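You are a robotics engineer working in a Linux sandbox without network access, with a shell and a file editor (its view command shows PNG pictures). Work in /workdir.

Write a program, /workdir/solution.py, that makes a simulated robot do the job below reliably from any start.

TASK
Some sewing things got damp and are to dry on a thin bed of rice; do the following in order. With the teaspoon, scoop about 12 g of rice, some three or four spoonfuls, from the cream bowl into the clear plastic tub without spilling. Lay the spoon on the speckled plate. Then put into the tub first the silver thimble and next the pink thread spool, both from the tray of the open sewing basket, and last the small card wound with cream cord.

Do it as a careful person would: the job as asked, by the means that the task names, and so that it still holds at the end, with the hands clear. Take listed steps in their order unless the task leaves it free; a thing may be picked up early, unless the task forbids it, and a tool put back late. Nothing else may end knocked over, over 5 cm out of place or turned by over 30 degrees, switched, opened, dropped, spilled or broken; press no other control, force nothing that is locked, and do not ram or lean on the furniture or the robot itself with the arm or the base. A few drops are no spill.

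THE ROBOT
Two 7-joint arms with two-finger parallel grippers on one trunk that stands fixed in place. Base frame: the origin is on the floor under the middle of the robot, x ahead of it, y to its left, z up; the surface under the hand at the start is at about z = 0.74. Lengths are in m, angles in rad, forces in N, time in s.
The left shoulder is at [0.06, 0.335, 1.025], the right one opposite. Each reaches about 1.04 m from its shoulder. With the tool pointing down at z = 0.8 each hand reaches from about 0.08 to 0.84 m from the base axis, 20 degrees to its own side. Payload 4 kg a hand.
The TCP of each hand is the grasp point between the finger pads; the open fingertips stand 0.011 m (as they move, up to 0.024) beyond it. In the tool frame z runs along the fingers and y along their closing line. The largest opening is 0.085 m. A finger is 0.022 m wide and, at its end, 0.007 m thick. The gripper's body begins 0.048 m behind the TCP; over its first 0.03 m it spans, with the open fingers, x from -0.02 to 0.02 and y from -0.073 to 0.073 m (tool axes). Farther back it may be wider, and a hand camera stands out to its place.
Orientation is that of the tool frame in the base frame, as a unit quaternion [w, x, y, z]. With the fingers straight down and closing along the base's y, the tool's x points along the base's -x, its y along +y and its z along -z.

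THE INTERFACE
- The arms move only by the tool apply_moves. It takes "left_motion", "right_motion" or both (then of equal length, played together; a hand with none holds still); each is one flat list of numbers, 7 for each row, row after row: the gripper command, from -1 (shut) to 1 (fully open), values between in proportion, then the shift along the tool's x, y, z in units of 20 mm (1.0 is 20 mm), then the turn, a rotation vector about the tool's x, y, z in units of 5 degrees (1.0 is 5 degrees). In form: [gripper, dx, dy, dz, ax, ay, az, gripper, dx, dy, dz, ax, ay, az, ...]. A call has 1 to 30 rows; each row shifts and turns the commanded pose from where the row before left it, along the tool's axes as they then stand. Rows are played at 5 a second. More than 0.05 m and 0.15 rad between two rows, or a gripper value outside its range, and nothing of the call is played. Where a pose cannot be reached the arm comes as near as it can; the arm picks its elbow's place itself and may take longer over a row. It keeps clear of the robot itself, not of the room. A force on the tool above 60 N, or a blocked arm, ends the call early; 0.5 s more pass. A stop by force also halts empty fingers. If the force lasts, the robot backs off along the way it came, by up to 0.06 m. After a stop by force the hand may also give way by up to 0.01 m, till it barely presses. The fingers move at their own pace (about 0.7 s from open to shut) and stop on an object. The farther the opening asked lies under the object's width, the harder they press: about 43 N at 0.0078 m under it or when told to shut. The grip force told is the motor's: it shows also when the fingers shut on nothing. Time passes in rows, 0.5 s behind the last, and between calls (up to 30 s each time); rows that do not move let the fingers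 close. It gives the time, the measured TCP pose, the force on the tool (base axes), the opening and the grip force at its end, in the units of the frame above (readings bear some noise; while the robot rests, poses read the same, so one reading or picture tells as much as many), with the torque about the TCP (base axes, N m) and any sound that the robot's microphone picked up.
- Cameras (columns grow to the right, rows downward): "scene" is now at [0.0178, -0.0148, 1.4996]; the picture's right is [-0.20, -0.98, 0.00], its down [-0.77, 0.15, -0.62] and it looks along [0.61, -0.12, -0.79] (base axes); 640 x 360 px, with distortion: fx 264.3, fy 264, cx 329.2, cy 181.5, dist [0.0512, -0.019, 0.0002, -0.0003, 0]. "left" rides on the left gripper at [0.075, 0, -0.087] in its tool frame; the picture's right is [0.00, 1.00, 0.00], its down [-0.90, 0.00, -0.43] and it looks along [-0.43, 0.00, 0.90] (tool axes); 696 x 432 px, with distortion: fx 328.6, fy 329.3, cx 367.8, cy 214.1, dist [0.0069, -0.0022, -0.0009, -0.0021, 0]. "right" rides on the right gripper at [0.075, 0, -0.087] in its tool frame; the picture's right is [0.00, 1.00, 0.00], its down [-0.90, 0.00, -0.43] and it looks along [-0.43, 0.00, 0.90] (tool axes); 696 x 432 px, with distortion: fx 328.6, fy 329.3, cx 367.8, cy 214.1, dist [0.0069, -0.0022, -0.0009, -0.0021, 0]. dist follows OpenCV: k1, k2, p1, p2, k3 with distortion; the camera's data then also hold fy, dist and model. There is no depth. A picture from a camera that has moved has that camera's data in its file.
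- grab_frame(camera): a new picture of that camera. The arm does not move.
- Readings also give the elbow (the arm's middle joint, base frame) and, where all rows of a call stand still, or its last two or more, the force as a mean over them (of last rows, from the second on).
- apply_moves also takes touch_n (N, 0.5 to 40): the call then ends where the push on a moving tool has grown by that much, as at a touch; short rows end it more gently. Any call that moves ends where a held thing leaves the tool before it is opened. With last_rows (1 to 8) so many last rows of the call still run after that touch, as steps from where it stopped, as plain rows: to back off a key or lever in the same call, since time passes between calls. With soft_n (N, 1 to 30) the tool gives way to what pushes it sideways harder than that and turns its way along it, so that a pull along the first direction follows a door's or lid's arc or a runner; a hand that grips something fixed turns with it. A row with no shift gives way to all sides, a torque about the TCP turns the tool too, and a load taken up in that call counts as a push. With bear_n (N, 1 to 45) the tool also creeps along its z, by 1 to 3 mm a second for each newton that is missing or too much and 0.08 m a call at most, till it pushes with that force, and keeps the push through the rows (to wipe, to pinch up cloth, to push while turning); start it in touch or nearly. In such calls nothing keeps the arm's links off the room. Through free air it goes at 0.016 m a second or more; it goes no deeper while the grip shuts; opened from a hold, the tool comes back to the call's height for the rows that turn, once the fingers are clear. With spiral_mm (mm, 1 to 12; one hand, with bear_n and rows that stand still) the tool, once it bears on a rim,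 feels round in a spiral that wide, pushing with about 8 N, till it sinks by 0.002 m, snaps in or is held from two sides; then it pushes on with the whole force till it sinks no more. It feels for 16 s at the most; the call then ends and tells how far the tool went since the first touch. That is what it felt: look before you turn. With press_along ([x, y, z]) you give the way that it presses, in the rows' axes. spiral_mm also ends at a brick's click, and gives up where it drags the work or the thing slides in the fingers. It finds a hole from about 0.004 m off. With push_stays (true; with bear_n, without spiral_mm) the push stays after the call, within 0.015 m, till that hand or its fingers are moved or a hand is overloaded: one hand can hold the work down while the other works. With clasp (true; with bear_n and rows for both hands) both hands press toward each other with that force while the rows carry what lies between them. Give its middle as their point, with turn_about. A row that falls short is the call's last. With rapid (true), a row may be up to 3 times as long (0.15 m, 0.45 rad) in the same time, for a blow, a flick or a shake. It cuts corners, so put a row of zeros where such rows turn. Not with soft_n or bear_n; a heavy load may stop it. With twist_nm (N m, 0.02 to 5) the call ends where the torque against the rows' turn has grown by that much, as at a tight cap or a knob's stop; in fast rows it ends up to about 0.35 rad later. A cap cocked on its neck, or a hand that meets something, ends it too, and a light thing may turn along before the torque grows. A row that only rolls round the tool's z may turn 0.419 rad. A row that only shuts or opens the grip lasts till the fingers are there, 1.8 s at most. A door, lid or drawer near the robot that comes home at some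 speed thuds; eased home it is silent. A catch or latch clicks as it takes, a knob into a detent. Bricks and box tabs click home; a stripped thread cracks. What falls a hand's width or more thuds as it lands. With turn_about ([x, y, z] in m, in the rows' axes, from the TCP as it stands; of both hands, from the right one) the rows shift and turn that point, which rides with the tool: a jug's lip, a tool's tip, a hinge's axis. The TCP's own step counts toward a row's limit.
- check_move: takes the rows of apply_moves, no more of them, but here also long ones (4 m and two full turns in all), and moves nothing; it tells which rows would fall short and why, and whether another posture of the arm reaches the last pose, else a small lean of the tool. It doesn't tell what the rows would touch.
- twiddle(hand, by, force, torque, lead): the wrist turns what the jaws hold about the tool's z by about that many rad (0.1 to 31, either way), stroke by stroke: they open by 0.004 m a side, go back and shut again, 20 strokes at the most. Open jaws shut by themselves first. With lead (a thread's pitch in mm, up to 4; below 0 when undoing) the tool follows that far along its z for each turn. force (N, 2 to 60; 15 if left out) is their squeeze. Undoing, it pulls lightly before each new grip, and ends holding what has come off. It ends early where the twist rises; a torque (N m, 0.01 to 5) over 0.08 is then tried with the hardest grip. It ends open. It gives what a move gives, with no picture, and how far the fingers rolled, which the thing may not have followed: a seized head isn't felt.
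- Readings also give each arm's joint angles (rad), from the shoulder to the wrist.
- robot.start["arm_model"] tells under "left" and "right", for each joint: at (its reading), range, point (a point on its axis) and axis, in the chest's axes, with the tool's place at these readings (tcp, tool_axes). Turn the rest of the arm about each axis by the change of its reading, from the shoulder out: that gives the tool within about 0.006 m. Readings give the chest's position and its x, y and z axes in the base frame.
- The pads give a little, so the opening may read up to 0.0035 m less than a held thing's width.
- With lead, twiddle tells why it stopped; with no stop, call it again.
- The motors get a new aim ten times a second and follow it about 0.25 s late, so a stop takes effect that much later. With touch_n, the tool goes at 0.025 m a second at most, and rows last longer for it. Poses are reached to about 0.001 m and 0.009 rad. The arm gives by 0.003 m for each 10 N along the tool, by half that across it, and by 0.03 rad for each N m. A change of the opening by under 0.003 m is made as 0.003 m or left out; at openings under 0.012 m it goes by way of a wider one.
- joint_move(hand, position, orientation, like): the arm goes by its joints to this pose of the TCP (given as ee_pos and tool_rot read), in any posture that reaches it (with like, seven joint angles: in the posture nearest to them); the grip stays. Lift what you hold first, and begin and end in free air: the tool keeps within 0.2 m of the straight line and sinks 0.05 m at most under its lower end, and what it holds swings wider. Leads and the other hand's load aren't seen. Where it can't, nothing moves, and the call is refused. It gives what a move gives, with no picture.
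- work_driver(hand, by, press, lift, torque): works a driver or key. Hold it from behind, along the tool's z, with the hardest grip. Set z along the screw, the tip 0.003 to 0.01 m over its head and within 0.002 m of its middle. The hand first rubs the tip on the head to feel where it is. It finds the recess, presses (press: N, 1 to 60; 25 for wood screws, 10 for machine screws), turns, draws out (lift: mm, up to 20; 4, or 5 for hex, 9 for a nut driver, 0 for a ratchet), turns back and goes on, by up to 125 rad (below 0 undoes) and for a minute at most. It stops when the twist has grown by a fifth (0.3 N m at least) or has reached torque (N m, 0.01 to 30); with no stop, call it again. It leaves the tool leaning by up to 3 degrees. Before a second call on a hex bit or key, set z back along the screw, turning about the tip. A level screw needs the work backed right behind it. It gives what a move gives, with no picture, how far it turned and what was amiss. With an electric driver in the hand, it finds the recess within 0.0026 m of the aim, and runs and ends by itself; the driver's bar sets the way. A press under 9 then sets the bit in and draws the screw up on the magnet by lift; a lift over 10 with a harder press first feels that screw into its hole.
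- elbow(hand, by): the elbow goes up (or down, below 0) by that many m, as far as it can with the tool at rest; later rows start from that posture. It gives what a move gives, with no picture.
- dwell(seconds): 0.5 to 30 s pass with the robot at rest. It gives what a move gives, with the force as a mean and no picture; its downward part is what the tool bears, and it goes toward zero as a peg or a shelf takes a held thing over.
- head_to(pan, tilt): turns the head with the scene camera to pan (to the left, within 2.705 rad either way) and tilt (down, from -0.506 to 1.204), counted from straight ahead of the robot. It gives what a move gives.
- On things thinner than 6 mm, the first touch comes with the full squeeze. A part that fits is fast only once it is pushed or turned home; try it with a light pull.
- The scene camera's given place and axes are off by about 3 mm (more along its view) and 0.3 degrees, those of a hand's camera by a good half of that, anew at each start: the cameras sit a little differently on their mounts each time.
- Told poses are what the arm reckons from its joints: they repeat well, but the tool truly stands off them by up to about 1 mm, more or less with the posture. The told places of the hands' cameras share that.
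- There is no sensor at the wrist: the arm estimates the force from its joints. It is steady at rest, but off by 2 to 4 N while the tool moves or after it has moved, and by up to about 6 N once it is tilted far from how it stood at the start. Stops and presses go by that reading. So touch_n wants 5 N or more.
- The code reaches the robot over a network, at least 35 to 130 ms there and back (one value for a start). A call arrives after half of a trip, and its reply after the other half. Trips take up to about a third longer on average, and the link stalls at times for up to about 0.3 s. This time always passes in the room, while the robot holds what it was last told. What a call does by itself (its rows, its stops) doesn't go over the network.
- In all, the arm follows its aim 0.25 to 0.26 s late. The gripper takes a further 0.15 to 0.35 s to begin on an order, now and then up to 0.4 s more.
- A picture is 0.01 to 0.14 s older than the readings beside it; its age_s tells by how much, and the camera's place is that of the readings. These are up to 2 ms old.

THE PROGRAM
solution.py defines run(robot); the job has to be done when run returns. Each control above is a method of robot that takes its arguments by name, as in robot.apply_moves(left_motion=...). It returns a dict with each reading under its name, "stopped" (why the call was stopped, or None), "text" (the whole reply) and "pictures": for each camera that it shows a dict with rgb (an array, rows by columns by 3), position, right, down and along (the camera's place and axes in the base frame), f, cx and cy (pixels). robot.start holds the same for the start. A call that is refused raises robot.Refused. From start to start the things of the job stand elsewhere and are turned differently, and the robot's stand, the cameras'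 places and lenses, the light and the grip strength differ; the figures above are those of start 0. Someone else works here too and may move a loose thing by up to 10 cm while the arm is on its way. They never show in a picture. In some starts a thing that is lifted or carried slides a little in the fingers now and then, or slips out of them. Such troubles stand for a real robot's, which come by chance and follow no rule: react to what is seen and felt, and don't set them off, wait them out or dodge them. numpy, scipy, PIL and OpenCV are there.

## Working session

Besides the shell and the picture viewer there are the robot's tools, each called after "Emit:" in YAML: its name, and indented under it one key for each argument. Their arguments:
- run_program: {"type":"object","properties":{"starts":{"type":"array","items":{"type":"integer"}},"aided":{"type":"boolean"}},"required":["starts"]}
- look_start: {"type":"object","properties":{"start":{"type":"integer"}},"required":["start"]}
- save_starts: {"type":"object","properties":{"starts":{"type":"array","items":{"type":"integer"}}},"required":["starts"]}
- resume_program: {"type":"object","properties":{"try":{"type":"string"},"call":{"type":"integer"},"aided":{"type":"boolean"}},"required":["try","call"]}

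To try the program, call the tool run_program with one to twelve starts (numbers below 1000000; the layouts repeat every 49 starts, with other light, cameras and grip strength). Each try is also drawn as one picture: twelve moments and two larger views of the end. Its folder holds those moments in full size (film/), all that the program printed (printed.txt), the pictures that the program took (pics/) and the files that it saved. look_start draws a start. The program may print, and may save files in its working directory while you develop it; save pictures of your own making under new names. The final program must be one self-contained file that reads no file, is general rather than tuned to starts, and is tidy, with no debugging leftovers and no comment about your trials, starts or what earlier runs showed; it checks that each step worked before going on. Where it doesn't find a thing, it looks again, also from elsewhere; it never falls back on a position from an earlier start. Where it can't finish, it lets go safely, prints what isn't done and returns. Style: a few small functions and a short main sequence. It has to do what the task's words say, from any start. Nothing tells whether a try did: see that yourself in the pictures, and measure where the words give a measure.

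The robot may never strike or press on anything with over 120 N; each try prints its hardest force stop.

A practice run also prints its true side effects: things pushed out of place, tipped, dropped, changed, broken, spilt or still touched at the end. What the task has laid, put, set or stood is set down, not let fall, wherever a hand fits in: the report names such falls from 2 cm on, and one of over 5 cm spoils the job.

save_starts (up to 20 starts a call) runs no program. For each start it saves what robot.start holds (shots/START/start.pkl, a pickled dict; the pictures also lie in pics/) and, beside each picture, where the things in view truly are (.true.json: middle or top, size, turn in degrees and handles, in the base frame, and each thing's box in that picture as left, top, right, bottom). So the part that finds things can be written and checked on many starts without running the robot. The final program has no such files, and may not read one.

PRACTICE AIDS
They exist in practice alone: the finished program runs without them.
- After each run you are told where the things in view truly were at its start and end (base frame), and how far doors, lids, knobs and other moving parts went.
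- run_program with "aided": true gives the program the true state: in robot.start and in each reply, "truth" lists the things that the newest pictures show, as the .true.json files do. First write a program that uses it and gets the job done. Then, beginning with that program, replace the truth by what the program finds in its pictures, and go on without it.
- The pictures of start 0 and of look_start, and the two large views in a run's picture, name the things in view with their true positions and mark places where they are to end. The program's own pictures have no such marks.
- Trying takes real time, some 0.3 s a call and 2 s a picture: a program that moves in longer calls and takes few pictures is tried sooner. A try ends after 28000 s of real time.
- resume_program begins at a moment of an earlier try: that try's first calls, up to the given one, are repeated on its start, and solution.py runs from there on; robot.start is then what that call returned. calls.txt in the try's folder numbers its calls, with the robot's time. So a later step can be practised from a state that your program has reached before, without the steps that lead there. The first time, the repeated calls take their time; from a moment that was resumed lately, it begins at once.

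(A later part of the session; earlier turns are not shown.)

```bash
cd /workdir && ls && wc -l dev/p*.py && cat tools/build.sh && cat dev/p1_geom.py dev/p2_vision.py
```

```text
__pycache__
dev
dev_bak1
pics
runs
shots
solution.py
start0
tools
view
   83 dev/p1_geom.py
  141 dev/p2_vision.py
  105 dev/p3_shapes.py
  120 dev/p4_room.py
  129 dev/p5_arm.py
  355 dev/p6_steps.py
  933 total
cd /workdir; cat dev/p[0-9]_*.py "$@" > solution.py; python -m py_compile solution.py && wc -l solution.py
import contextlib
import itertools

import cv2
import numpy as np
from scipy.spatial import KDTree
from scipy.spatial.transform import Rotation

TABLE = 0.74
SHOULDERS = {"left": (0.06, 0.335, 1.025), "right": (0.06, -0.335, 1.025)}
POSTURES = {"left": [-0.5, -0.3, -0.3, 2.0, -0.2, 1.0, 0.3], "right": [-0.2, 0.1, -0.8, 1.7, -0.3, 1.1, 1.2]}
LEAST_YAW = {"left": 150.0, "right": -115.0}    # where the last joint's range begins
ARM_SPAN = 0.722                                # shoulder to wrist, elbow still a little bent
HAND_LENGTH = 0.31                              # wrist to TCP
LENS = np.array([0.075, 0.0, -0.087])           # hand camera in the tool frame
DETOURS = [(size * np.cos(a), size * np.sin(a), 0) for size in (0.07, 0.14, 0.22) for a in np.arange(8) * np.pi / 4]


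class Trouble(Exception):
    """A step did not work out."""


class NoRoom(Trouble):
    """None of the ways to do a step is clear and in reach."""


# ---------------------------------------------------------------- poses (4 x 4, angles in degrees)

def frame(point=(0, 0, 0), yaw=0.0, pitch=0.0, roll=0.0):
    pose = np.eye(4)
    pose[:3, :3] = Rotation.from_euler("ZYX", [yaw, pitch, roll], degrees=True).as_matrix()
    pose[:3, 3] = point
    return pose


def hand(point, yaw, lean=0.0):
    """Fingers down, camera side towards yaw, fingers leaning to that side by lean."""
    return frame(point, yaw, -lean, 180.0)


def apply(pose, points):
    return np.asarray(points, float) @ pose[:3, :3].T + pose[:3, 3]


def inverse(pose):
    return np.linalg.inv(pose)


def raised(pose, height):
    return frame((0, 0, height)) @ pose


def pinned(pose, own_point, place):
    """The pose shifted so that its own_point lies at place."""
    return frame(np.asarray(place) - apply(pose, own_point)) @ pose


def heading(pose):
    return np.degrees(np.arctan2(pose[1, 0], pose[0, 0]))


def wrap(angle, least=-180.0):
    return (angle - least) % 360.0 + least


def turn_between(a, b):
    return Rotation.from_matrix(a[:3, :3].T @ b[:3, :3]).as_rotvec()


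def gap_between(a, b):
    return np.linalg.norm(a[:3, 3] - b[:3, 3])


def blend(a, b, part):
    pose = np.eye(4)
    pose[:3, :3] = a[:3, :3] @ Rotation.from_rotvec(part * turn_between(a, b)).as_matrix()
    pose[:3, 3] = a[:3, 3] + part * (b[:3, 3] - a[:3, 3])
    return pose


def tip_depth(opening):
    """How far the fingertips stand beyond the TCP."""
    return np.sqrt(0.0575 ** 2 - (opening / 2 - 0.0055) ** 2) - 0.0335


# ---------------------------------------------------------------- pictures

def project(picture, points):
    rays = (points - picture["position"]) @ np.array([picture[k] for k in ("right", "down", "along")]).T
    x, y = np.moveaxis(rays[..., :2] / np.maximum(rays[..., 2:], 1e-3), -1, 0).clip(-1.6, 1.6)
    k1, k2, p1, p2, _ = picture["dist"]
    r = x * x + y * y
    gain = 1 + r * (k1 + r * k2)
    u = picture["cx"] + picture["f"] * (x * gain + 2 * p1 * x * y + p2 * (r + 2 * x * x))
    v = picture["cy"] + picture["fy"] * (y * gain + 2 * p2 * x * y + p1 * (r + 2 * y * y))
    return np.stack([u, v], -1).astype(np.float32)


def prepared(picture, pose, opening):
    """The picture with its log brightness and a mask that leaves out the fingers."""
    picture = {key: np.array(value) for key, value in picture.items()}
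    rgb = picture["rgb"].astype(np.float32)
    free = np.ones(rgb.shape[:2], np.float32)
    inner, tip = opening / 2 - 0.002, tip_depth(opening)
    pad = [(x, y, z) for x in (-0.012, 0.013) for y in (inner, inner + 0.013) for z in (tip + 0.002, tip - 0.04)]
    links = [(x, y, z) for x in (-0.02, 0.021) for y, z in
             ((inner, tip - 0.04), (inner + 0.032, tip - 0.046), (0.073, -0.075), (0.0, -0.075))]
    for part, side in itertools.product((pad, links), (1, -1)):
        corners = project(picture, apply(pose, np.array(part) * (1, side, 1)))
        cv2.fillConvexPoly(free, cv2.convexHull(corners.astype(np.int32)), 0)
    return dict(picture, rgb=rgb, free=free, light=np.log(rgb @ np.float32([0.2, 0.3, 0.5]) + 15))


def lattice(origin, count, cell, height=0.0):
    """A square of points in the plane of origin, x along the rows and y along the columns."""
    x, y = np.mgrid[-count:count + 1, -count:count + 1] * cell
    return apply(origin, np.stack([x, y, np.full_like(x, height)], -1))


def sample(picture, layer, points):
    return cv2.remap(picture[layer], project(picture, points), None, cv2.INTER_LINEAR)


def edge_field(pictures, points, faint):
    """Layers over all pictures: rise of light (2), edge of either sign (2), edge strength, seen at all."""
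    total = np.zeros((6, *points.shape[:2]), np.float32)
    for picture in pictures:
        free = cv2.erode(sample(picture, "free", points), np.ones((5, 5)))
        gx, gy = np.gradient(cv2.GaussianBlur(sample(picture, "light", points), (0, 0), 0.8))
        gx, gy = (gx, gy) / np.sqrt(gx * gx + gy * gy + faint * faint)
        total += free * np.array([gx, gy, gx * gx - gy * gy, 2 * gx * gy, gx * gx + gy * gy, free])
    return total / np.maximum(total[5], 1)


def turned_marks(marks, yaw, cell):
    """The cells that the marks fall on at that yaw, and what they ask of the edge field's layers."""
    normal, (light, edge, calm) = marks[:, 3] + np.radians(yaw), marks[:, 4:].T
    wanted = [light * np.cos(normal), light * np.sin(normal), edge * np.cos(2 * normal), edge * np.sin(2 * normal), -calm]
    return np.round(apply(frame(yaw=yaw), marks[:, :3])[:, :2] / cell).astype(int), np.array(wanted)


def score_maps(pictures, shape, guess, steps, yaws, cell, layer):
    """For each yaw, the fit at each cell within steps of guess; heights are taken in steps of layer."""
    size = int(np.linalg.norm(shape["marks"][:, :2], axis=1).max() / cell) + 2
    levels = np.round(shape["marks"][:, 2] / layer)
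    scores = np.zeros((len(yaws), 2 * steps + 1, 2 * steps + 1), np.float32)
    for marks in (shape["marks"][levels == level] for level in set(levels)):
        field = edge_field(pictures, lattice(guess, steps + size, cell, marks[:, 2].mean()), shape["faint"])
        for score, yaw in zip(scores, yaws):
            cells, wanted = turned_marks(marks, yaw, cell)
            for k in np.flatnonzero(wanted.any(1)):
                stencil = np.zeros((2 * size + 1, 2 * size + 1), np.float32)
                np.add.at(stencil, tuple(cells.T + size), wanted[k])
                score += cv2.matchTemplate(field[k], stencil, cv2.TM_CCORR)
    return scores


def peaks(pictures, shape, guess, reach, yaws, cell, layer, count):
    """The poses in the plane of guess at which the shape fits best."""
    steps = int(reach / cell)
    scores = score_maps(pictures, shape, guess, steps, yaws, cell, layer)
    for _ in range(count):
        turn, row, column = np.unravel_index(scores.argmax(), scores.shape)
        yield guess @ frame(((row - steps) * cell, (column - steps) * cell, 0), yaws[turn])
        scores[np.abs(wrap(yaws - yaws[turn])) < 50, max(row - 7, 0):row + 8, max(column - 7, 0):column + 8] = -np.inf


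def quality(pictures, shape, pose, in_view):
    """How well the worse half of the shape's outline is borne out; 0 if too little of it is in view."""
    marks, cell = shape["marks"], shape["cell"]
    cells, wanted = turned_marks(marks, 0, cell)
    size, levels = np.abs(cells).max() + 3, np.round(marks[:, 2] / 0.003) * 0.003
    values = np.zeros((6, len(marks)))
    for z in set(levels):
        field = edge_field(pictures, lattice(pose, size, cell, z), shape["faint"])
        values[:, levels == z] = field[(slice(None), *(cells[levels == z].T + size))]
    weights = np.abs(marks[:, 4:6]).sum(1)
    fits, outline = (values[:5] * wanted).sum(0), (weights > 0) & (values[5] > 0.5)
    if outline.sum() < in_view * (weights > 0).sum():
        return 0.0
    parts = np.sort([part.mean() for part in np.array_split(fits[outline] / weights[outline], 12)])
    return float(parts[:6].mean() + fits[weights == 0].sum() / weights.sum())


def refine(pictures, shape, guess, reach=0.005, in_view=0.8):
    """(quality, pose) of the shape close to guess."""
    yaws = np.linspace(-6, 6, 9) if shape["period"] else np.zeros(1)
    pose = next(peaks(pictures, shape, guess, reach, yaws, shape["cell"], 0.006, 1))
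    return quality(pictures, shape, pose, in_view), pose


def search(pictures, shape, guess, reach, count=10):
    """Likely (quality, pose) of the shape within reach of guess, the best first."""
    rough = peaks(pictures, shape, guess, reach, np.arange(0, shape["period"] or 1, 6.0), 2 * shape["cell"], 0.014, count)
    return sorted((refine(pictures, shape, pose) for pose in rough), key=lambda found: -found[0])


def colour(picture, points):
    """Log red, green and blue at those of the points that are in view."""
    return np.log(sample(picture, "rgb", points[None])[sample(picture, "free", points[None]) > 0.99] + 5)


def relief(first, second, cell=0.0014):
    """Points on the edges of whatever stands on the table, from two pictures taken side by side."""
    base = second["position"] - first["position"]
    points = lattice(frame((*first["position"][:2], TABLE), np.degrees(np.arctan2(base[1], base[0])) - 90), 340, cell)
    views = [(np.log(sample(p, "rgb", points) / 15 + 1) * 85).astype(np.uint8) for p in (first, second)]
    free = [cv2.erode(sample(p, "free", points), np.ones((9, 9))) > 0.99 for p in (first, second)]
    shift = cv2.StereoSGBM_create(-20, 80, 7, 1200, 7200, 1, 31, 20, 200, 1, cv2.STEREO_SGBM_MODE_HH).compute(*views) / 16
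    rows, columns = np.indices(shift.shape)
    edges = cv2.blur(np.abs(cv2.Sobel(cv2.GaussianBlur(views[0], (0, 0), 1), cv2.CV_32F, 1, 0)), (5, 5)).max(2)
    sure = (shift > 1) & (edges > 12) & free[0] & free[1][rows, (columns - shift.clip(0)).astype(int)]
    part = shift[sure] * cell / (shift[sure] * cell + np.linalg.norm(base))
    return points[sure] + part[:, None] * (first["position"] - points[sure])


def clutter(pictures):
    """Columns of points that fill what the pairs of pictures show standing on the table."""
    points = np.concatenate([relief(*pair) for pair in zip(pictures[::2], pictures[1::2])])
    _, cube, counts = np.unique(np.round(points / 0.01), axis=0, return_inverse=True, return_counts=True)
    tops = np.transpose([np.bincount(cube, column) / counts for column in points.T])[counts >= 15]
    tops = tops[tops[:, 2] > TABLE + 0.015]
    tops = tops[KDTree(tops).query_ball_point(tops, 0.03, return_length=True) >= 8]
    return np.array([(x, y, z) for x, y, top in tops for z in np.arange(top, TABLE, -0.02)]).reshape(-1, 3)
```

```bash
cd /workdir && cat dev/p3_shapes.py dev/p4_room.py
```

```text
# ---------------------------------------------------------------- what the things look like

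def ring(radius, z, half=(0.0, 0.0)):
    """A circle, or with half a rectangle with corners of that radius, counter-clockwise."""
    a = np.radians(np.arange(2.5, 365, 5))
    unit = np.c_[np.cos(a), np.sin(a)]
    return np.c_[radius * unit + np.sign(unit) * half, np.full(len(a), z)]


def marks(line, light=0.0, edge=0.0, calm=0.0, shift=0.0):
    """Marks along a line (shifted to its right), weighted for: lighter on its left, any edge, no edge."""
    line = np.asarray(line, float)
    run = np.r_[0, np.cumsum(np.linalg.norm(np.diff(line, axis=0), axis=1))]
    points = np.transpose([np.interp(np.arange(0.0005, run[-1], 0.001), run, column) for column in line.T])
    dx, dy, _ = np.gradient(points, axis=0).T
    normal = np.arctan2(dx, -dy)
    points[:, :2] -= shift * np.c_[np.cos(normal), np.sin(normal)]
    return np.c_[points, normal, np.full((len(points), 3), (light, edge, calm))]


def stripe(line, width, light=0.0, edge=0.0):
    return np.r_[marks(line, light, edge, shift=width / 2), marks(line, -light, edge, shift=-width / 2)]


def shape(cell, faint, least, period, *parts, seat=frame()):
    """Grid size, edge strength that counts as faint, least quality, yaw after which it looks the same, frame for grasping."""
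    return dict(cell=cell, faint=faint, least=least, period=period, marks=np.concatenate(parts), seat=seat)


def flat_spoon(outline):
    return shape(0.001, 0.05, 0.25, 360, marks(outline[:9], edge=0.6), marks(outline[8:-8], edge=1.3),
                 marks(outline[-9:], edge=0.6), marks(outline, calm=0.5, shift=0.008))


def leaning_spoon(pitch, sunk):
    attitude = pinned(frame(pitch=pitch), TIP if pitch > 0 else SPOON_SIDE[0], (0, 0, -sunk))
    return shape(0.001, 0.05, 0.15, 360, marks(apply(attitude, SPOON_OUTLINE), edge=1), seat=attitude @ frame((0, 0, -0.006)))


def lying(outline, least):
    return shape(0.0008, 0.04, least, 180, marks(outline, light=1), marks(outline, calm=0.5, shift=0.007), seat=frame((0, 0, -0.005)))


def wall(foot, rim, height, half=(0.0, 0.0)):
    """Points on a round or rounded wall whose radius goes from foot to rim."""
    rings = np.linspace((foot, 0.0), (rim, height), int(height / 0.015) + 2)
    return np.concatenate([marks(ring(radius, z, half))[::6, :3] for radius, z in rings])


def sheet(corner, *sides):
    a, b = [np.linspace((0, 0, 0), side, int(np.linalg.norm(side) / 0.01) + 2) for side in sides]
    return (corner + a[:, None] + b).reshape(-1, 3)


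# The spoon's right edge from the handle's end to the tip, as it lies on a table.
SPOON_SIDE = np.array([(-70, 0, 1.5), (-69, -3, 1.5), (-65, -4.4, 1), (-56, -4.4, 1), (-40, -3.8, 3), (-20, -3.1, 7),
                       (0, -2.4, 10), (18, -2.2, 12), (25, -3.5, 11), (29, -8.5, 11), (34, -12, 11), (40, -14, 11),
                       (46, -14.4, 11), (53, -13.2, 11), (60, -10.6, 11), (66, -6.8, 11), (69, -3.5, 11),
                       (70, 0, 11)]) / 1000
SPOON_OUTLINE = np.r_[SPOON_SIDE, SPOON_SIDE[-2::-1] * (1, -1, 1)]
TIP = SPOON_SIDE[-1]
UPTURNED = frame((0, 0, 0.0135), 0, 3, 180)
LEANING = {f"spoon at {pitch}": leaning_spoon(pitch, sunk) for pitch, sunk in ((-22, 0), (20, 0), (27, 0), (38, 0.012))}

SHAPES = {
    "bowl": shape(0.0015, 0.06, 0.45, 0, marks(ring(0.075, 0.067), light=1)),
    "plate": shape(0.002, 0.06, 0.4, 0, marks(ring(0.108, 0.025), light=1)),
    "tub": shape(0.0012, 0.05, 0.3, 180, marks(ring(0.011, 0.05, (0.034, 0.054)), light=1)),
    "glass": shape(0.0012, 0.02, 0.15, 0, marks(ring(0.0432, 0.148), light=0.5, edge=0.5), marks(ring(0.028, 0.008), edge=0.7)),
    "tray": shape(0.001, 0.04, 0.4, 360, marks(ring(0.002, 0.026, (0.131, 0.088)), light=0.5),
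                  stripe(ring(0.005, 0.026, (0.117, 0.0755)), 0.0033, edge=0.5),
                  stripe([(0, -0.08, 0.026), (0, 0.08, 0.026)], 0.0037, edge=1),
                  stripe([(-0.12, 0, 0.026), (0, 0, 0.026)], 0.0037, edge=1)),
    "spoon": flat_spoon(SPOON_OUTLINE),
    "upturned spoon": flat_spoon(apply(UPTURNED, SPOON_OUTLINE[::-1])),
    "laid spoon": shape(0.0015, 0.15, 0.15, 360, marks(SPOON_OUTLINE, light=-1)),
    "card": shape(0.001, 0.06, 0.3, 180, marks(ring(0.005, 0.016, (0.0245, 0.025)), light=1),
                  *[stripe([(x, -0.02, 0.028), (x, 0.02, 0.028)], 0.0035, -0.4) for x in np.arange(-2.5, 3) * 0.0086]),
    "spool": shape(0.0006, 0.03, 0.5, 0, marks(ring(0.0145, 0.03), light=1), marks(ring(0.0035, 0.03), light=-3)),
    "thimble": shape(0.0008, 0.02, 0.14, 0, marks(ring(0.0062, 0.021), edge=1), marks(ring(0.0094, 0.0), edge=0.5)[::3],
                     marks(ring(0.0025, 0.021), calm=0.5)),
    "lying thimble": lying(ring(0.004, 0.008, (0.0068, 0.0038)), 0.25),
    "lying spool": lying(ring(0.001, 0.0145, (0.012, 0.014)), 0.4),
    **LEANING,
}

# How a thing can look once it has fallen, in general and in certain vessels.
FALLEN = {"spoon": ["spoon", "upturned spoon"], "thimble": ["thimble", "lying thimble"], "spool": ["spool", "lying spool"],
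          "card": ["card"], ("spoon", "plate"): ["laid spoon"], ("spoon", "bowl"): list(LEANING), ("spoon", "tub"): list(LEANING)[1:3]}

BODIES = {
    "bowl": wall(0.06, 0.076, 0.068),
    "plate": wall(0.08, 0.108, 0.026),
    "tub": wall(0.005, 0.011, 0.05, (0.034, 0.054)),
    "glass": wall(0.032, 0.043, 0.148),
    "tray": np.r_[wall(0.003, 0.003, 0.026, (0.117, 0.0755)), wall(0.002, 0.002, 0.088, (0.133, 0.092)) - (0, 0, 0.07),
                  sheet((0, -0.08, 0), (0, 0.16, 0), (0, 0, 0.026)), sheet((-0.12, 0, 0), (0.12, 0, 0), (0, 0, 0.026)),
                  sheet((-0.135, 0.095, 0.019), (0.27, 0, 0), (0, 0.058, 0.179))],
    "spoon": marks(SPOON_OUTLINE)[::10, :3],
    "card": wall(0.005, 0.005, 0.028, (0.03, 0.025)),
    "spool": wall(0.0145, 0.0145, 0.03),
    "thimble": wall(0.0095, 0.0065, 0.021),
}


# ---------------------------------------------------------------- where the things are

def is_pink(pictures, pose):
    """Whether the spool's thread, seen from the side, is pink against its white end."""
    tints = []
    for picture in pictures:
        x, y, z = picture["position"] - pose[:3, 3]
        side = [(0.0125 * np.cos(a), 0.0125 * np.sin(a), height)
                for a in np.arctan2(y, x) + np.linspace(-0.5, 0.5, 7) for height in (0.006, 0.009, 0.012, 0.015)]
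        thread, end = colour(picture, pose[:3, 3] + side), colour(picture, apply(pose, ring(0.009, 0.03)))
        if np.hypot(x, y) > 0.25 * z and len(thread) and len(end):
            tints.append((np.median(thread, 0) - np.median(end, 0)) @ (1, -2, 1))
    return bool(tints) and np.median(tints) > 0.04


def rice_cover(picture, tub):
    """Which square millimetres of the tub's floor are covered with rice: grains are lighter than it, their gaps darker."""
    inside = np.hypot(*(np.abs(np.mgrid[-32:33, -52:53]) - [[[21]], [[41]]]).clip(0)) < 11
    light = sample(picture, "light", lattice(tub, 52, 0.001, 0.004)[20:-20])
    rough = cv2.blur(np.abs(cv2.Laplacian(light, -1)), (7, 7))
    light -= np.median(light[inside & (rough <= np.percentile(rough[inside], 15))])
    grains = inside & ((light > max(0.4 * np.percentile(light[inside], 97), 0.06)) | (light < -0.08))
    return inside & (cv2.morphologyEx(np.uint8(grains), cv2.MORPH_CLOSE, np.ones((3, 3))) > 0)


def spoon_slide(picture, place, cell=0.0004):
    """How far the held spoon's bowl is from where it would be with the spoon at place."""
    outline = marks(SPOON_OUTLINE[6:-6] - (0, 0, TIP[2]), edge=1)
    place = place @ frame((0, 0, TIP[2]))
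    field, eye = edge_field([picture], lattice(place, 300, cell), 0.05), apply(inverse(place), picture["position"])
    shifts = np.mgrid[-30:31, -4:5, -20:21].reshape(3, -1).T / 1000
    rays = outline[:, :3] + shifts[:, None] - eye
    cells = np.float32((eye[:2] - rays[..., :2] * eye[2] / rays[..., 2:]) / cell + 300)[..., ::-1]
    wanted = turned_marks(outline, 0, cell)[1]
    fits = sum(cv2.remap(field[k], cells, None, cv2.INTER_LINEAR) @ wanted[k] for k in (2, 3))
    return np.linalg.norm(shifts[fits.argmax()])


class Room:
    """What is known of the table: the places of the things, and the clutter besides them."""

    def __init__(self):
        self.places, self.clutter, self.overview = {}, np.zeros((0, 3)), []
        self.lost = set()       # things whose place is only where to start looking
        self.looks = {name: name for name in BODIES}                # the shape each was last seen in; None after a mishap
        self.extent = np.array([[np.inf] * 3, [-np.inf] * 3])      # of all that was seen to stand on the table
        self.spoonfuls = 0

    def settle(self, name, pose):
        """Notes the thing's place; what stands there is no clutter."""
        self.places[name] = pose
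        self.lost.discard(name)
        body, points = apply(pose, BODIES[name])[:, :2], self.clutter
        self.extent[:, :2] = np.minimum(self.extent[0, :2], body.min(0)), np.maximum(self.extent[1, :2], body.max(0))
        if name == "tray":
            own = KDTree(body).query(points[:, :2])[0] < 0.015
            own |= (np.abs(apply(inverse(pose), points)) < (0.12, 0.08, 0.015)).all(1)
        else:
            own = np.linalg.norm(points[:, :2] - pose[:2, 3], axis=1) < np.linalg.norm(body - pose[:2, 3], axis=1).max() + 0.015
        self.clutter = points[~own]

    def lose(self, name, near):
        self.places[name], self.looks[name] = frame(near), None
        self.lost.add(name)

    def confirm(self, name, picture):
        """Whether the thing is about where it was; notes its exact place."""
        shape = SHAPES[self.looks[name]]
        fit, pose = refine([picture], shape, self.places[name] @ inverse(shape["seat"]), 0.008, in_view=0.4)
        if fit > shape["least"]:
            self.settle(name, pose @ shape["seat"])
        return fit > shape["least"]

    def find(self, name, pictures, guess, reach, vessel=None):
        """Whether the thing is within reach of guess; notes its place and its look."""
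        looks = [name] if self.looks[name] == name else FALLEN.get((name, vessel), FALLEN[name])
        found = [(fit / SHAPES[look]["least"], look, pose) for look in looks for fit, pose in search(pictures, SHAPES[look], frame(guess), reach)]
        for fit, look, pose in sorted(found, key=lambda each: -each[0]):
            if fit > 1 and (look != "spool" or is_pink(pictures, pose)):
                turned = SHAPES[look]["period"] == 180 and heading(pose) > 90
                self.looks[name] = look
                self.settle(name, pose @ frame(yaw=180 * turned) @ SHAPES[look]["seat"])
                return True
        return False

    def cloud(self, *ignored):
        known = set(self.places) - self.lost - set(ignored)
        return np.concatenate([self.clutter, *(apply(self.places[name], BODIES[name]) for name in known)])

    def free_spots(self, size, near, ignored):
        """Middles of bare patches of table of that size, the roomiest and those nearest to near first."""
        points = lattice(frame((0.55, -0.15, TABLE)), 250, 0.002)
        field = edge_field(self.overview, points, 0.1)
        bare = (cv2.blur(field[4], (3, 3)) < 0.15) & (field[5] > 0.5) & ((points > self.extent[0]) & (points < self.extent[1]))[..., :2].all(2)
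        roomy = cv2.distanceTransform(np.pad(bare, 1).astype(np.uint8), cv2.DIST_L2, 5)[1:-1, 1:-1] * 0.002 > size
        spots = points[::10, ::10][roomy[::10, ::10]]
        space = KDTree(self.cloud(ignored)[:, :2]).query(spots[:, :2])[0]
        merit = np.minimum(space, size + 0.07) - 0.2 * np.linalg.norm(spots[:, :2] - near[:2], axis=1)
        return spots[np.argsort(-merit)]


def hand_boxes(opening, load):
    """Boxes (low corner, high corner) round the hand's half with positive y and what it holds."""
    inner, tip = opening / 2, tip_depth(opening)
    finger = [(-0.011, inner, tip - 0.05, 0.011, inner + out, tip - back)
              for out, back in ((0.008, 0), (0.014, 0.024), (0.02, 0.031), (0.026, 0.038))]
    rest = [(-0.02, 0, -0.11, 0.02, inner + 0.032, tip - 0.045), (-0.02, 0, -0.105, 0.02, 0.064 + inner / 4, -0.06),
            (-0.038, 0, -0.14, 0.038, 0.045, -0.065), (0, 0, -0.14, 0.094, 0.02, -0.083), (-0.05, 0, -0.36, 0.075, 0.05, -0.14)]
    return np.r_[finger, rest, np.c_[load, load][load[:, 1] >= 0]]


def clearance(pose, boxes, cloud, most=0.03):
    """The distance between the hand at that pose and the cloud."""
    points = apply(inverse(pose), cloud)
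    points[:, 1] = np.abs(points[:, 1])
    near = points[((points > boxes[:, :3].min(0) - most) & (points < boxes[:, 3:].max(0) + most)).all(1), None]
    outside = np.maximum(boxes[:, :3] - near, near - boxes[:, 3:]).clip(0)
    return np.sqrt((outside ** 2).sum(2).min(initial=most ** 2))
```

```bash
cd /workdir && cat dev/p5_arm.py
```

```text
# ---------------------------------------------------------------- an arm

class Arm:
    def __init__(self, robot, side, room):
        self.robot, self.side, self.room = robot, side, room
        self.command, self.picture = 1.0, None
        self.held = self.grip = None        # name of the held thing, the hand's pose in that thing's frame
        self.note(robot.start)

    def note(self, reply):
        self.pose = frame(reply[self.side + "_ee_pos"])
        self.pose[:3, :3] = Rotation.from_quat(np.roll(reply[self.side + "_tool_rot"], -1)).as_matrix()
        self.opening, self.elbow, self.joints = [reply[f"{self.side}_{key}"] for key in ("finger_gap", "elbow", "joint angles")]

    def unfold(self, goal):
        """Goes by the joints to goal, in the posture that the arm works in."""
        self.play(self.rows([raised(self.pose, max(1.11 - self.pose[2, 3], 0))], 0.04, 0.13))
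        turn = np.roll(Rotation.from_matrix(goal[:3, :3]).as_quat(), 1)
        self.note(self.robot.joint_move(hand=self.side, position=goal[:3, 3].tolist(), orientation=turn.tolist(), like=POSTURES[self.side]))

    def look(self):
        self.picture = prepared(self.robot.grab_frame(camera=self.side)["pictures"][self.side], self.pose, self.opening)
        return self.picture

    def rows(self, poses, step, turn):
        rows, last = [], self.pose
        for pose in poses:
            spin = turn_between(last, pose)
            count = int(max(gap_between(last, pose) / step, np.linalg.norm(spin) / turn)) + 1
            shift = (pose[:3, 3] - last[:3, 3]) / count
            rows += [[self.command, *(shift @ blend(last, pose, k / count)[:3, :3] / 0.02), *np.degrees(spin / count) / 5]
                     for k in range(count)]
            last = pose
        return np.array(rows)

    def play(self, rows, **stops):
        """Whether the rows ran to their end. The left arm goes in short stretches, to keep its elbow off the wall."""
        stretch = 8 if self.side == "left" and not stops else 30
        for first in range(0, len(rows), stretch):
            reply = self.robot.apply_moves(**{self.side + "_motion": rows[first:first + stretch].ravel().tolist()}, **stops)
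            self.note(reply)
            if self.held and self.opening < 0.001:
                self.room.lose(self.held, (*(self.pose @ inverse(self.grip))[:2, 3], TABLE))
                name, self.held = self.held, None
                raise Trouble(f"the {name} slipped out")
            if self.held and self.opening < WIDTHS[self.held] / 2:
                self.room.looks[self.held] = None      # it has turned in the fingers
            if reply["stopped"]:
                return False
            if self.elbow[1] > 0.39:
                self.note(self.robot.elbow(hand=self.side, by=0.1))
        return True

    def follow(self, poses, step=0.04, turn=0.13):
        if not self.play(self.rows(poses, step, turn)) or gap_between(self.pose, poses[-1]) > 0.008:
            raise Trouble(f"the {self.side} arm was held up")

    def feel(self, goal):
        """Moves towards goal until it touches something."""
        self.play(self.rows([goal], 0.004, 0.05), touch_n=6)

    def fingers(self, opening):
        self.command, self.held = float(np.clip(opening / 0.0425 - 1, -1, 1)), None
        self.play(np.array([[self.command, 0, 0, 0, 0, 0, 0]]))

    def boxes(self):
        return hand_boxes(self.opening, apply(inverse(self.grip), BODIES[self.held]) if self.held else np.zeros((0, 3)))

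    def in_reach(self, pose):
        """By the wrist's place, which also has to stay off the table and off the wall on the left."""
        wrist = apply(pose, (0, 0, -HAND_LENGTH))
        return (0.31 < np.linalg.norm(wrist - SHOULDERS[self.side]) < ARM_SPAN and wrist[2] > TABLE + 0.15
                and wrist[1] < max(pose[1, 3], 0.36) + 0.003)

    def sweep(self, a, b):
        """Poses from a to b, turning the way that the wrist allows."""
        first, last = [wrap(np.degrees(np.arctan2(p[0, 1], -p[1, 1])), LEAST_YAW[self.side]) for p in (a, b)]
        count = int(max(gap_between(a, b) / 0.036, abs(last - first) / 14)) + 1
        return [pinned(frame(yaw=first + part * (last - first)) @ blend(frame(yaw=-first) @ a, frame(yaw=-last) @ b, part),
                       (0, 0, 0), blend(a, b, part)[:3, 3]) for part in np.arange(1, count + 1) / count]

    def route(self, goal):
        """The lowest way to goal that is clear of everything."""
        boxes, cloud, ends = self.boxes(), self.room.cloud(self.held), (self.pose, goal)

        def clear(poses):
            return all(map(self.in_reach, poses)) and all(clearance(pose, boxes, cloud) >= 0.025 for pose in poses)

        for height in np.arange(min(self.pose[2, 3], goal[2, 3], 1.14), 1.15, 0.025):
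            a, b = [raised(end, max(height - end[2, 3], 0)) for end in ends]
            if min(clearance(end, boxes, cloud) for end in (a, b)) >= 0.025:
                straight = self.sweep(a, b)
                vias = (frame(detour) @ straight[len(straight) // 2] for detour in DETOURS)
                for way in itertools.chain([straight], (self.sweep(a, via) + self.sweep(via, b) for via in vias if clear([via]))):
                    if clear(way[2::4]) and clear(way):
                        return [a, *way, goal]
        return None

    def passes_check(self, poses):
        poses = [poses[k] for k in sorted(set(np.linspace(0, len(poses) - 1, 28).round().astype(int)))]
        return "every row is in reach" in self.robot.check_move(**{self.side + "_motion": self.rows(poses, 9, 9).ravel().tolist()})

    def ranked(self, options, ignored, enough, least):
        """The options that are in reach: those with enough clearance in their order, then the others by their clearance."""
        boxes, cloud, tight = self.boxes(), self.room.cloud(self.held, ignored), []
        for option in options:
            if all(map(self.in_reach, option)):
                space = min(clearance(pose, boxes, cloud) for pose in option)
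                if space >= enough:
                    yield option
                elif space >= least:
                    tight.append((space, option))
        yield from (option for _, option in sorted(tight, key=lambda pair: -pair[0]))

    def begin(self, options, ignored=None, enough=0.012, least=0.002, pace=1.0):
        """Goes to the start of the best option (a list of poses) that can be done, and returns that option."""
        if abs(self.joints[0]) > 2 and pace == 1:
            self.unfold(raised(RESTS[self.side], 1.11 - RESTS[self.side][2, 3]))
        for option in itertools.islice(self.ranked(options, ignored, enough, least), 12):
            way = self.route(option[0])
            if way and self.passes_check(way + option[1:]):
                self.follow(way, 0.04 * pace, 0.13 * pace)
                return option
        raise NoRoom(f"the {self.side} hand has no room")

    def go(self, goal):
        self.begin([[goal]])
```

```bash
cd /workdir && cat dev/p6_steps.py
```

```text
# ---------------------------------------------------------------- looking for things

STATIONS = {"left": (360, [(0.42, 0.33), (0.5, 0.24), (0.62, 0.26), (0.76, 0.26)]),
            "right": (90, [(0.38, -0.02), (0.6, -0.02), (0.6, -0.26), (0.38, -0.22), (0.42, -0.5)])}
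VESSELS = {"tray": (0.0, 0.125), "bowl": (0.03, 0.055), "tub": (0.006, 0.055), "plate": (0.011, 0.06)}   # floor: height, radius
RESTS = {"left": hand((0.6, 0.35, 1.09), 360, 15), "right": hand((0.55, -0.33, 1.02), 0, 15)}


def overhead(point, yaw):
    """The hand pose whose camera is at that point and looks straight down."""
    return pinned(hand((0, 0, 0), yaw, 25), LENS, point)


def yaws_near(yaw, step=15):
    return sorted(range(0, 360, step), key=lambda other: abs(wrap(other - yaw)))


def rest(arm):
    if gap_between(arm.pose, RESTS[arm.side]) > 0.01:
        arm.go(RESTS[arm.side])


def tour(arm, shift=(0, 0)):
    """Pairs of pictures of the arm's side of the table."""
    yaw, stations = STATIONS[arm.side]
    poses = [overhead((*np.add(station, shift), 1.2), yaw) @ frame((0, side, 0)) for station in stations for side in (-0.02, 0.02)]
    if not arm.room.overview:
        arm.unfold(poses[0])
    pictures = []
    for pose in poses:
        arm.go(pose)
        pictures.append(arm.look())
    return pictures


def survey(left, right):
    """Finds the things of the job and the clutter round them, from other places too if need be."""
    room = left.room
    for shift in ((0, 0), (0.04, -0.04), (-0.03, -0.02)):
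        basket = tour(left, shift)
        rest(left)
        table = tour(right, shift)
        room.places, room.overview, room.clutter = {}, (basket + table)[::2], clutter(basket + table)
        for name in ("bowl", "tub", "plate", "spoon", "card", "glass"):
            room.find(name, table[::2], (0.55, -0.2, TABLE), 0.42)
        if room.find("tray", basket[::2], (0.66, 0.3, TABLE + 0.07), 0.2):
            room.places["thimble"] = room.places["spool"] = room.places["tray"]
            room.lost = {"thimble", "spool"}
        missing = set(BODIES) - set(room.places) - {"glass"}
        if not missing:
            return
    raise Trouble("not found: " + ", ".join(sorted(missing)))


def views(arm, point):
    """Pictures from three places round that point."""
    pictures = []
    for offset in ((-0.06, 0.065, 0), (-0.015, 0, 0), (-0.06, -0.065, 0)):
        with contextlib.suppress(NoRoom):
            options = [[overhead(apply(frame(point, yaw), offset), yaw)] for yaw in yaws_near(heading(arm.pose))]
            arm.begin(options, enough=0.025, least=0.02, pace=0.4 if arm.held else 1)
            pictures.append(arm.look())
    return pictures


def look_for(arm, name):
    """Searches the table and the vessels near the thing's last place, the likeliest first, and then farther afield."""
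    room = arm.room
    last = np.array([*room.places[name][:2, 3], TABLE])
    sites = [(0.03, None, last, 0.125)]
    for vessel, (floor, radius) in VESSELS.items():
        distance = np.linalg.norm(room.places[vessel][:2, 3] - last[:2]) - radius
        if name in FALLEN and distance < 0.15:
            sites.append((distance, vessel, room.places[vessel][:3, 3] + (0, 0, floor), radius))
    sites += [(1, None, last + offset, 0.2) for offset in [(0, 0, 0), *DETOURS[-8::2]]]
    for _, vessel, middle, reach in sorted(sites, key=lambda site: site[0]):
        if room.find(name, views(arm, middle + (0, 0, max(0.24, 1.6 * reach))), middle, reach, vessel):
            return
    raise Trouble(f"the {name} is not to be seen")


def approach(arm, name, options, **how):
    """Begins the best option (hand poses in the thing's frame), sees from there where the thing is, returns the poses."""
    room, steady = arm.room, False
    if name in room.lost:
        look_for(arm, name)
    for _ in range(4):
        before = room.places[name]
        option = arm.begin([[before @ pose for pose in option] for option in options], **how)
        if room.confirm(name, arm.look()) or steady:
            return [room.places[name] @ inverse(before) @ pose for pose in option]
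        look_for(arm, name)
        steady = gap_between(before, room.places[name]) < 0.005
    raise Trouble(f"the {name} could not be made out from close by")


def check_laid(arm, looks, place, reach):
    """Whether a thing with those looks lies within reach of place, seen from here or else from round about."""
    for pictures in (lambda: [arm.look()], lambda: views(arm, place + (0, 0, 0.22))):
        if search(pictures(), SHAPES[looks], frame(place), reach, count=4)[0][0] > SHAPES[looks]["least"]:
            return True
    return False


# ---------------------------------------------------------------- picking up and setting down

WIDTHS = {"spoon": 0.008, "thimble": 0.018, "spool": 0.029, "card": 0.06}
BITES = {"thimble": 0.01, "spool": 0.013, "card": 0.013}     # height of the fingertips over the thing's foot


def grasp(name, yaw, lean, along=0.0):
    """A hand pose in the thing's frame."""
    height = BITES.get(name, 0.011 * abs(np.sin(np.radians(lean))) + 0.0007)
    return frame(yaw=yaw) @ pinned(hand((0, 0, 0), 0, lean), (0, 0, tip_depth(WIDTHS[name])), (along, 0, height))


def pick(arm, name, grasps, **how):
    arm.fingers(WIDTHS[name] + 0.014)
    options = [[raised(pose, 0.05), raised(pose, 0.02), pose] for pose in grasps]
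    above, near, goal = approach(arm, name, options, ignored=name, **how)
    arm.follow([near])
    arm.feel(goal if name in BITES else raised(goal, -0.003))
    if gap_between(arm.pose, goal) < 0.005:
        arm.fingers(0)
    if abs(arm.opening - WIDTHS[name]) > 0.004:
        arm.fingers(WIDTHS[name] + 0.014)
        arm.follow([above])
        arm.room.lose(name, goal[:3, 3])
        raise Trouble(f"the {name} was missed")
    arm.held, arm.grip = name, inverse(arm.room.places[name]) @ arm.pose
    if name in BITES:
        arm.grip = frame(yaw=-heading(arm.grip)) @ arm.grip
    arm.follow([raised(goal, 0.05)], step=0.015)


def landing(arm, place, height=0.06):
    return [raised(place @ arm.grip, rise) for rise in (height, 0.025, 0)]


def set_down(arm, poses, press=0.004):
    """Lowers the held thing until it touches, lets go and draws back."""
    above, near, goal = poses
    arm.follow([near], step=0.015)
    arm.feel(raised(goal, -press))
    if arm.pose[2, 3] > goal[2, 3] + 0.015:
        arm.follow([above], step=0.015)
        raise Trouble(f"something is in the way of the {arm.held}")
    arm.room.places[arm.held] = goal @ inverse(arm.grip)
    if arm.room.looks[arm.held] != arm.held:
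        arm.room.lost.add(arm.held)
    arm.fingers(arm.opening + 0.007)
    arm.follow([raised(goal, 0.03)], step=0.01)
    arm.follow([above])


def put_on_table(arm, near, yaws, next_grasp=None):
    """Sets the held thing down on a free spot, where it can be taken with next_grasp if that is given."""
    places = (frame(spot, yaw) for spot in arm.room.free_spots(0.075 if arm.held == "spoon" else 0.04, near, arm.held) for yaw in yaws)
    places = (place for place in places if next_grasp is None or any(arm.ranked([[place @ next_grasp]], None, 0.02, 0.02)))
    set_down(arm, arm.begin((landing(arm, place, 0.04) for place in places), enough=0.025))


def hand_over(giver, taker, grip):
    """In the air, the taker takes the giver's thing with that grip."""
    name, goal, back = giver.held, giver.pose @ inverse(giver.grip) @ grip, frame((0, 0, -0.05))
    taker.fingers(WIDTHS[name] + 0.014)
    taker.go(goal @ back)
    taker.follow([goal], step=0.01)
    taker.fingers(0)
    taken = abs(taker.opening - WIDTHS[name]) < 0.004
    if taken:
        taker.held, taker.grip = name, grip
    empty = giver if taken else taker
    empty.fingers(WIDTHS[name] + 0.014)
    empty.follow([empty.pose @ back], step=0.01)
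    if not taken:
        raise Trouble(f"the {name} did not change hands")


# ---------------------------------------------------------------- the rice

# The spoon's tip through the bowl: ahead of the bowl's middle, over the table, and how steeply it points down.
STROKE = [(0.03, 0.1, 0), (-0.03, 0.09, 58), (-0.03, 0.04, 60), (-0.025, 0.025, 58), (-0.015, 0.015, 52), (0, 0.014, 44),
          (0.02, 0.015, 38), (0.035, 0.019, 31.5), (0.045, 0.026, 26.5), (0.053, 0.036, 21), (0.056, 0.05, 14.5),
          (0.052, 0.07, 5), (0.04, 0.085, 0)]
GRAMS_PER_MM2 = 0.00315
FROM_BEHIND = grasp("spoon", 0, 25, -0.02)


def spoon_at(arm, tip, turn):
    return pinned(turn, TIP, tip) @ arm.grip


def put_spoon_aside(arm):
    put_on_table(arm, arm.pose[:3, 3], (-30, -60, 0, 30), FROM_BEHIND)


def pick_spoon(arm):
    """Picks the spoon up from behind, or else any way that there is room for; if it lay in rice, that is tipped back."""
    try:
        pick(arm, "spoon", [FROM_BEHIND], least=0.006)
    except NoRoom:
        pick(arm, "spoon", [grasp("spoon", yaw, lean, along * (1 if yaw == 0 else -1))
                            for along in (-0.015, 0.005, -0.035, -0.052) for lean in (10, 25, 0, -15, 35) for yaw in (0, 180)])
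    if arm.room.looks["spoon"] in LEANING:
        pour(arm, min(("bowl", "tub"), key=lambda vessel: gap_between(arm.room.places[vessel], arm.room.places["spoon"])), (0, 0))


def turn_over(left, right):
    """The left hand takes the upturned spoon by its end and rolls it over, and the right hand takes it back."""
    if right.held:
        right.go(frame((0.42, -0.1, 1.05), -90) @ right.grip)
        hand_over(right, left, UPTURNED @ pinned(frame(roll=180) @ hand((0, 0, 0), 0, 90), (0, 0, tip_depth(0.008)), (-0.052, 0, 0.0012)))
        left.grip, left.room.looks["spoon"] = inverse(UPTURNED) @ left.grip, None
        left.follow([left.pose @ frame(yaw=-angle * np.sign(left.joints[6])) for angle in (90, 180)])
    hand_over(left, right, raised(FROM_BEHIND, -0.006))
    left.unfold(RESTS["left"])


def take_spoon(left, right):
    """Gets hold of the spoon from behind and right side up; if it does not lie right for that, it is first laid in the open."""
    for _ in range(9):
        from_behind = right.held and gap_between(right.grip, FROM_BEHIND) < 0.005 and np.linalg.norm(turn_between(right.grip, FROM_BEHIND)) < 0.05
        if from_behind and right.room.looks["spoon"] == "spoon":
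            return
        if left.held or from_behind and right.room.looks["spoon"] == "upturned spoon":
            turn_over(left, right)
        elif right.held:
            put_spoon_aside(right)
        else:
            rest(left)
            pick_spoon(right)
    raise Trouble("the spoon could not be taken properly")


def scoop(arm, heading_wanted, dip):
    """Fills the spoon; tilting it to the sides and forward by dip then leaves the loose grains in the bowl."""
    options = [[frame(yaw=yaw) @ spoon_at(arm, (x, 0, z), frame(pitch=pitch)) for x, z, pitch in STROKE]
               for yaw in yaws_near(heading_wanted)]
    poses = approach(arm, "bowl", options, ignored="bowl")
    arm.follow(poses[1:3], step=0.02)
    level = poses[-1] @ inverse(arm.grip)
    shake = [level @ frame(pitch=pitch, roll=roll) @ arm.grip for pitch, roll in ((0, 10), (0, -10), (-5, 0), (dip, 0), (0, 0))]
    arm.follow(poses[3:] + shake, step=0.006, turn=0.05)


def tipping(arm, place, yaw, aside):
    """Hand poses that tip the spoon out over that place, over its tip or somewhat aside of it."""
    tilts = ((0, 0.09), (10, 0.07), (25, 0.052), (45, 0.038), (68 + abs(aside) / 4, 0.033))
    return [spoon_at(arm, np.add(place, (0, 0, z)), frame(yaw=yaw + aside, pitch=tilt) @ frame(yaw=-aside)) for tilt, z in tilts]


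def pour(arm, vessel, place):
    yaws = yaws_near(heading(inverse(arm.room.places[vessel]) @ arm.pose))
    options = [tipping(arm, (*place, 0.03 * (vessel == "bowl")), yaw, aside) for yaw in yaws for aside in (0, -25, 25, -45, 45)]
    poses = approach(arm, vessel, options, enough=0.007, pace=0.4)
    arm.follow(poses[1:], step=0.008, turn=0.07)
    arm.room.spoonfuls += vessel == "tub"
    arm.follow(poses[-2::-1])


def look_into_tub(arm):
    """A picture of the tub's floor, taken with the hand rolled so that the spoon does not hide it."""
    options = [[pinned(frame(yaw=yaw, roll=roll) @ hand((0, 0, 0), 0, 25), LENS, (0, 0, 0.24))]
               for yaw in yaws_near(heading(arm.pose)) for roll in (25, -25)]
    approach(arm, "tub", options)
    return arm.picture


def fill_tub(left, arm):
    """Spoons rice onto the barest part of the tub's floor until there is enough."""
    room, along, grams = arm.room, -0.025, 0
    while room.spoonfuls < 7:
        if room.spoonfuls:
            picture = look_into_tub(arm)
            cover = rice_cover(picture, room.places["tub"])
            grams, along = cover.sum() * GRAMS_PER_MM2, (np.convolve(cover.sum(0), np.hanning(55), "valid").argmin() - 25) / 1000
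            if room.spoonfuls >= 3 and grams > 10.8:
                return
            if arm.held and spoon_slide(picture, arm.pose @ inverse(arm.grip)) > 0.012:
                with contextlib.suppress(NoRoom):
                    put_spoon_aside(arm)
        take_spoon(left, arm)
        scoop(arm, (75 if along > 0 else -50) + heading(room.places["tub"]), 11 if grams < 8.6 else 22)
        pour(arm, "tub", (0.004, along))
    raise Trouble("there is too little rice in the tub")


def lay_spoon(left, arm):
    take_spoon(left, arm)
    options = [landing(arm, frame((0, 0, 0.008), yaw), 0.11) for yaw in yaws_near(heading(arm.pose), 30)]
    set_down(arm, approach(arm, "plate", options, enough=0.01))
    if not check_laid(arm, "laid spoon", arm.room.places["spoon"][:3, 3], 0.04):
        print("The spoon was set down on the plate, but it cannot be made out there.")


# ---------------------------------------------------------------- the sewing things

SLOTS = {"thimble": (-0.018, 0.036), "spool": (0.021, 0.031), "card": (0.0, -0.016)}


def bring_over(left, name):
    """The right hand does not reach the tray, nor the left one the tub: the thing changes hands on the table."""
    if not left.held:
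        pick(left, name, [grasp(name, yaw, lean) for lean in (0, 10, -10, 20, -20) for yaw in yaws_near(60)], enough=0.01)
    put_on_table(left, np.array([0.46, 0.08]), yaws_near(heading(left.pose), 30))


def put_in_tub(left, right, name):
    room = right.room
    if left.held or room.places[name][1, 3] > 0.16:
        rest(right)
        bring_over(left, name)
    rest(left)
    if not right.held:
        yaws = sorted((0, 180), key=lambda yaw: abs(wrap(yaw + heading(room.places[name])))) if name == "card" else yaws_near(0)
        pick(right, name, [grasp(name, yaw, 20, -0.008 * (name == "card")) for yaw in yaws])
    poses = approach(right, "tub", [landing(right, frame((*SLOTS[name], 0.009)), 0.09)], ignored="tub", least=0)
    set_down(right, poses, press=0)
    if not check_laid(right, room.looks[name], room.places[name][:3, 3], 0.02):
        print(f"The {name} was set down in the tub, but it cannot be made out there.")


# ---------------------------------------------------------------- the job

def attempt(robot, step, *arguments):
    """Whether the step worked, at the fifth try at the latest."""
    for _ in range(5):
        try:
            step(*arguments)
            return True
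        except (Trouble, robot.Refused) as trouble:
            print(f"Trouble: {trouble}.")
    return False


def clear_hand(arm):
    if arm.held:
        put_on_table(arm, arm.pose[:3, 3], yaws_near(heading(arm.pose), 30))
    rest(arm)


def run(robot):
    room = Room()
    left, right = Arm(robot, "left", room), Arm(robot, "right", room)
    steps = [("finding the things", survey, left, right), ("rice into the tub", fill_tub, left, right),
             ("spoon onto the plate", lay_spoon, left, right), *((f"{name} into the tub", put_in_tub, left, right, name) for name in SLOTS)]
    while steps and attempt(robot, *steps[0][1:]):
        steps.pop(0)
    for arm in (left, right):
        attempt(robot, clear_hand, arm)
    if steps:
        print("Not done: " + ", ".join(step[0] for step in steps) + ".")
```

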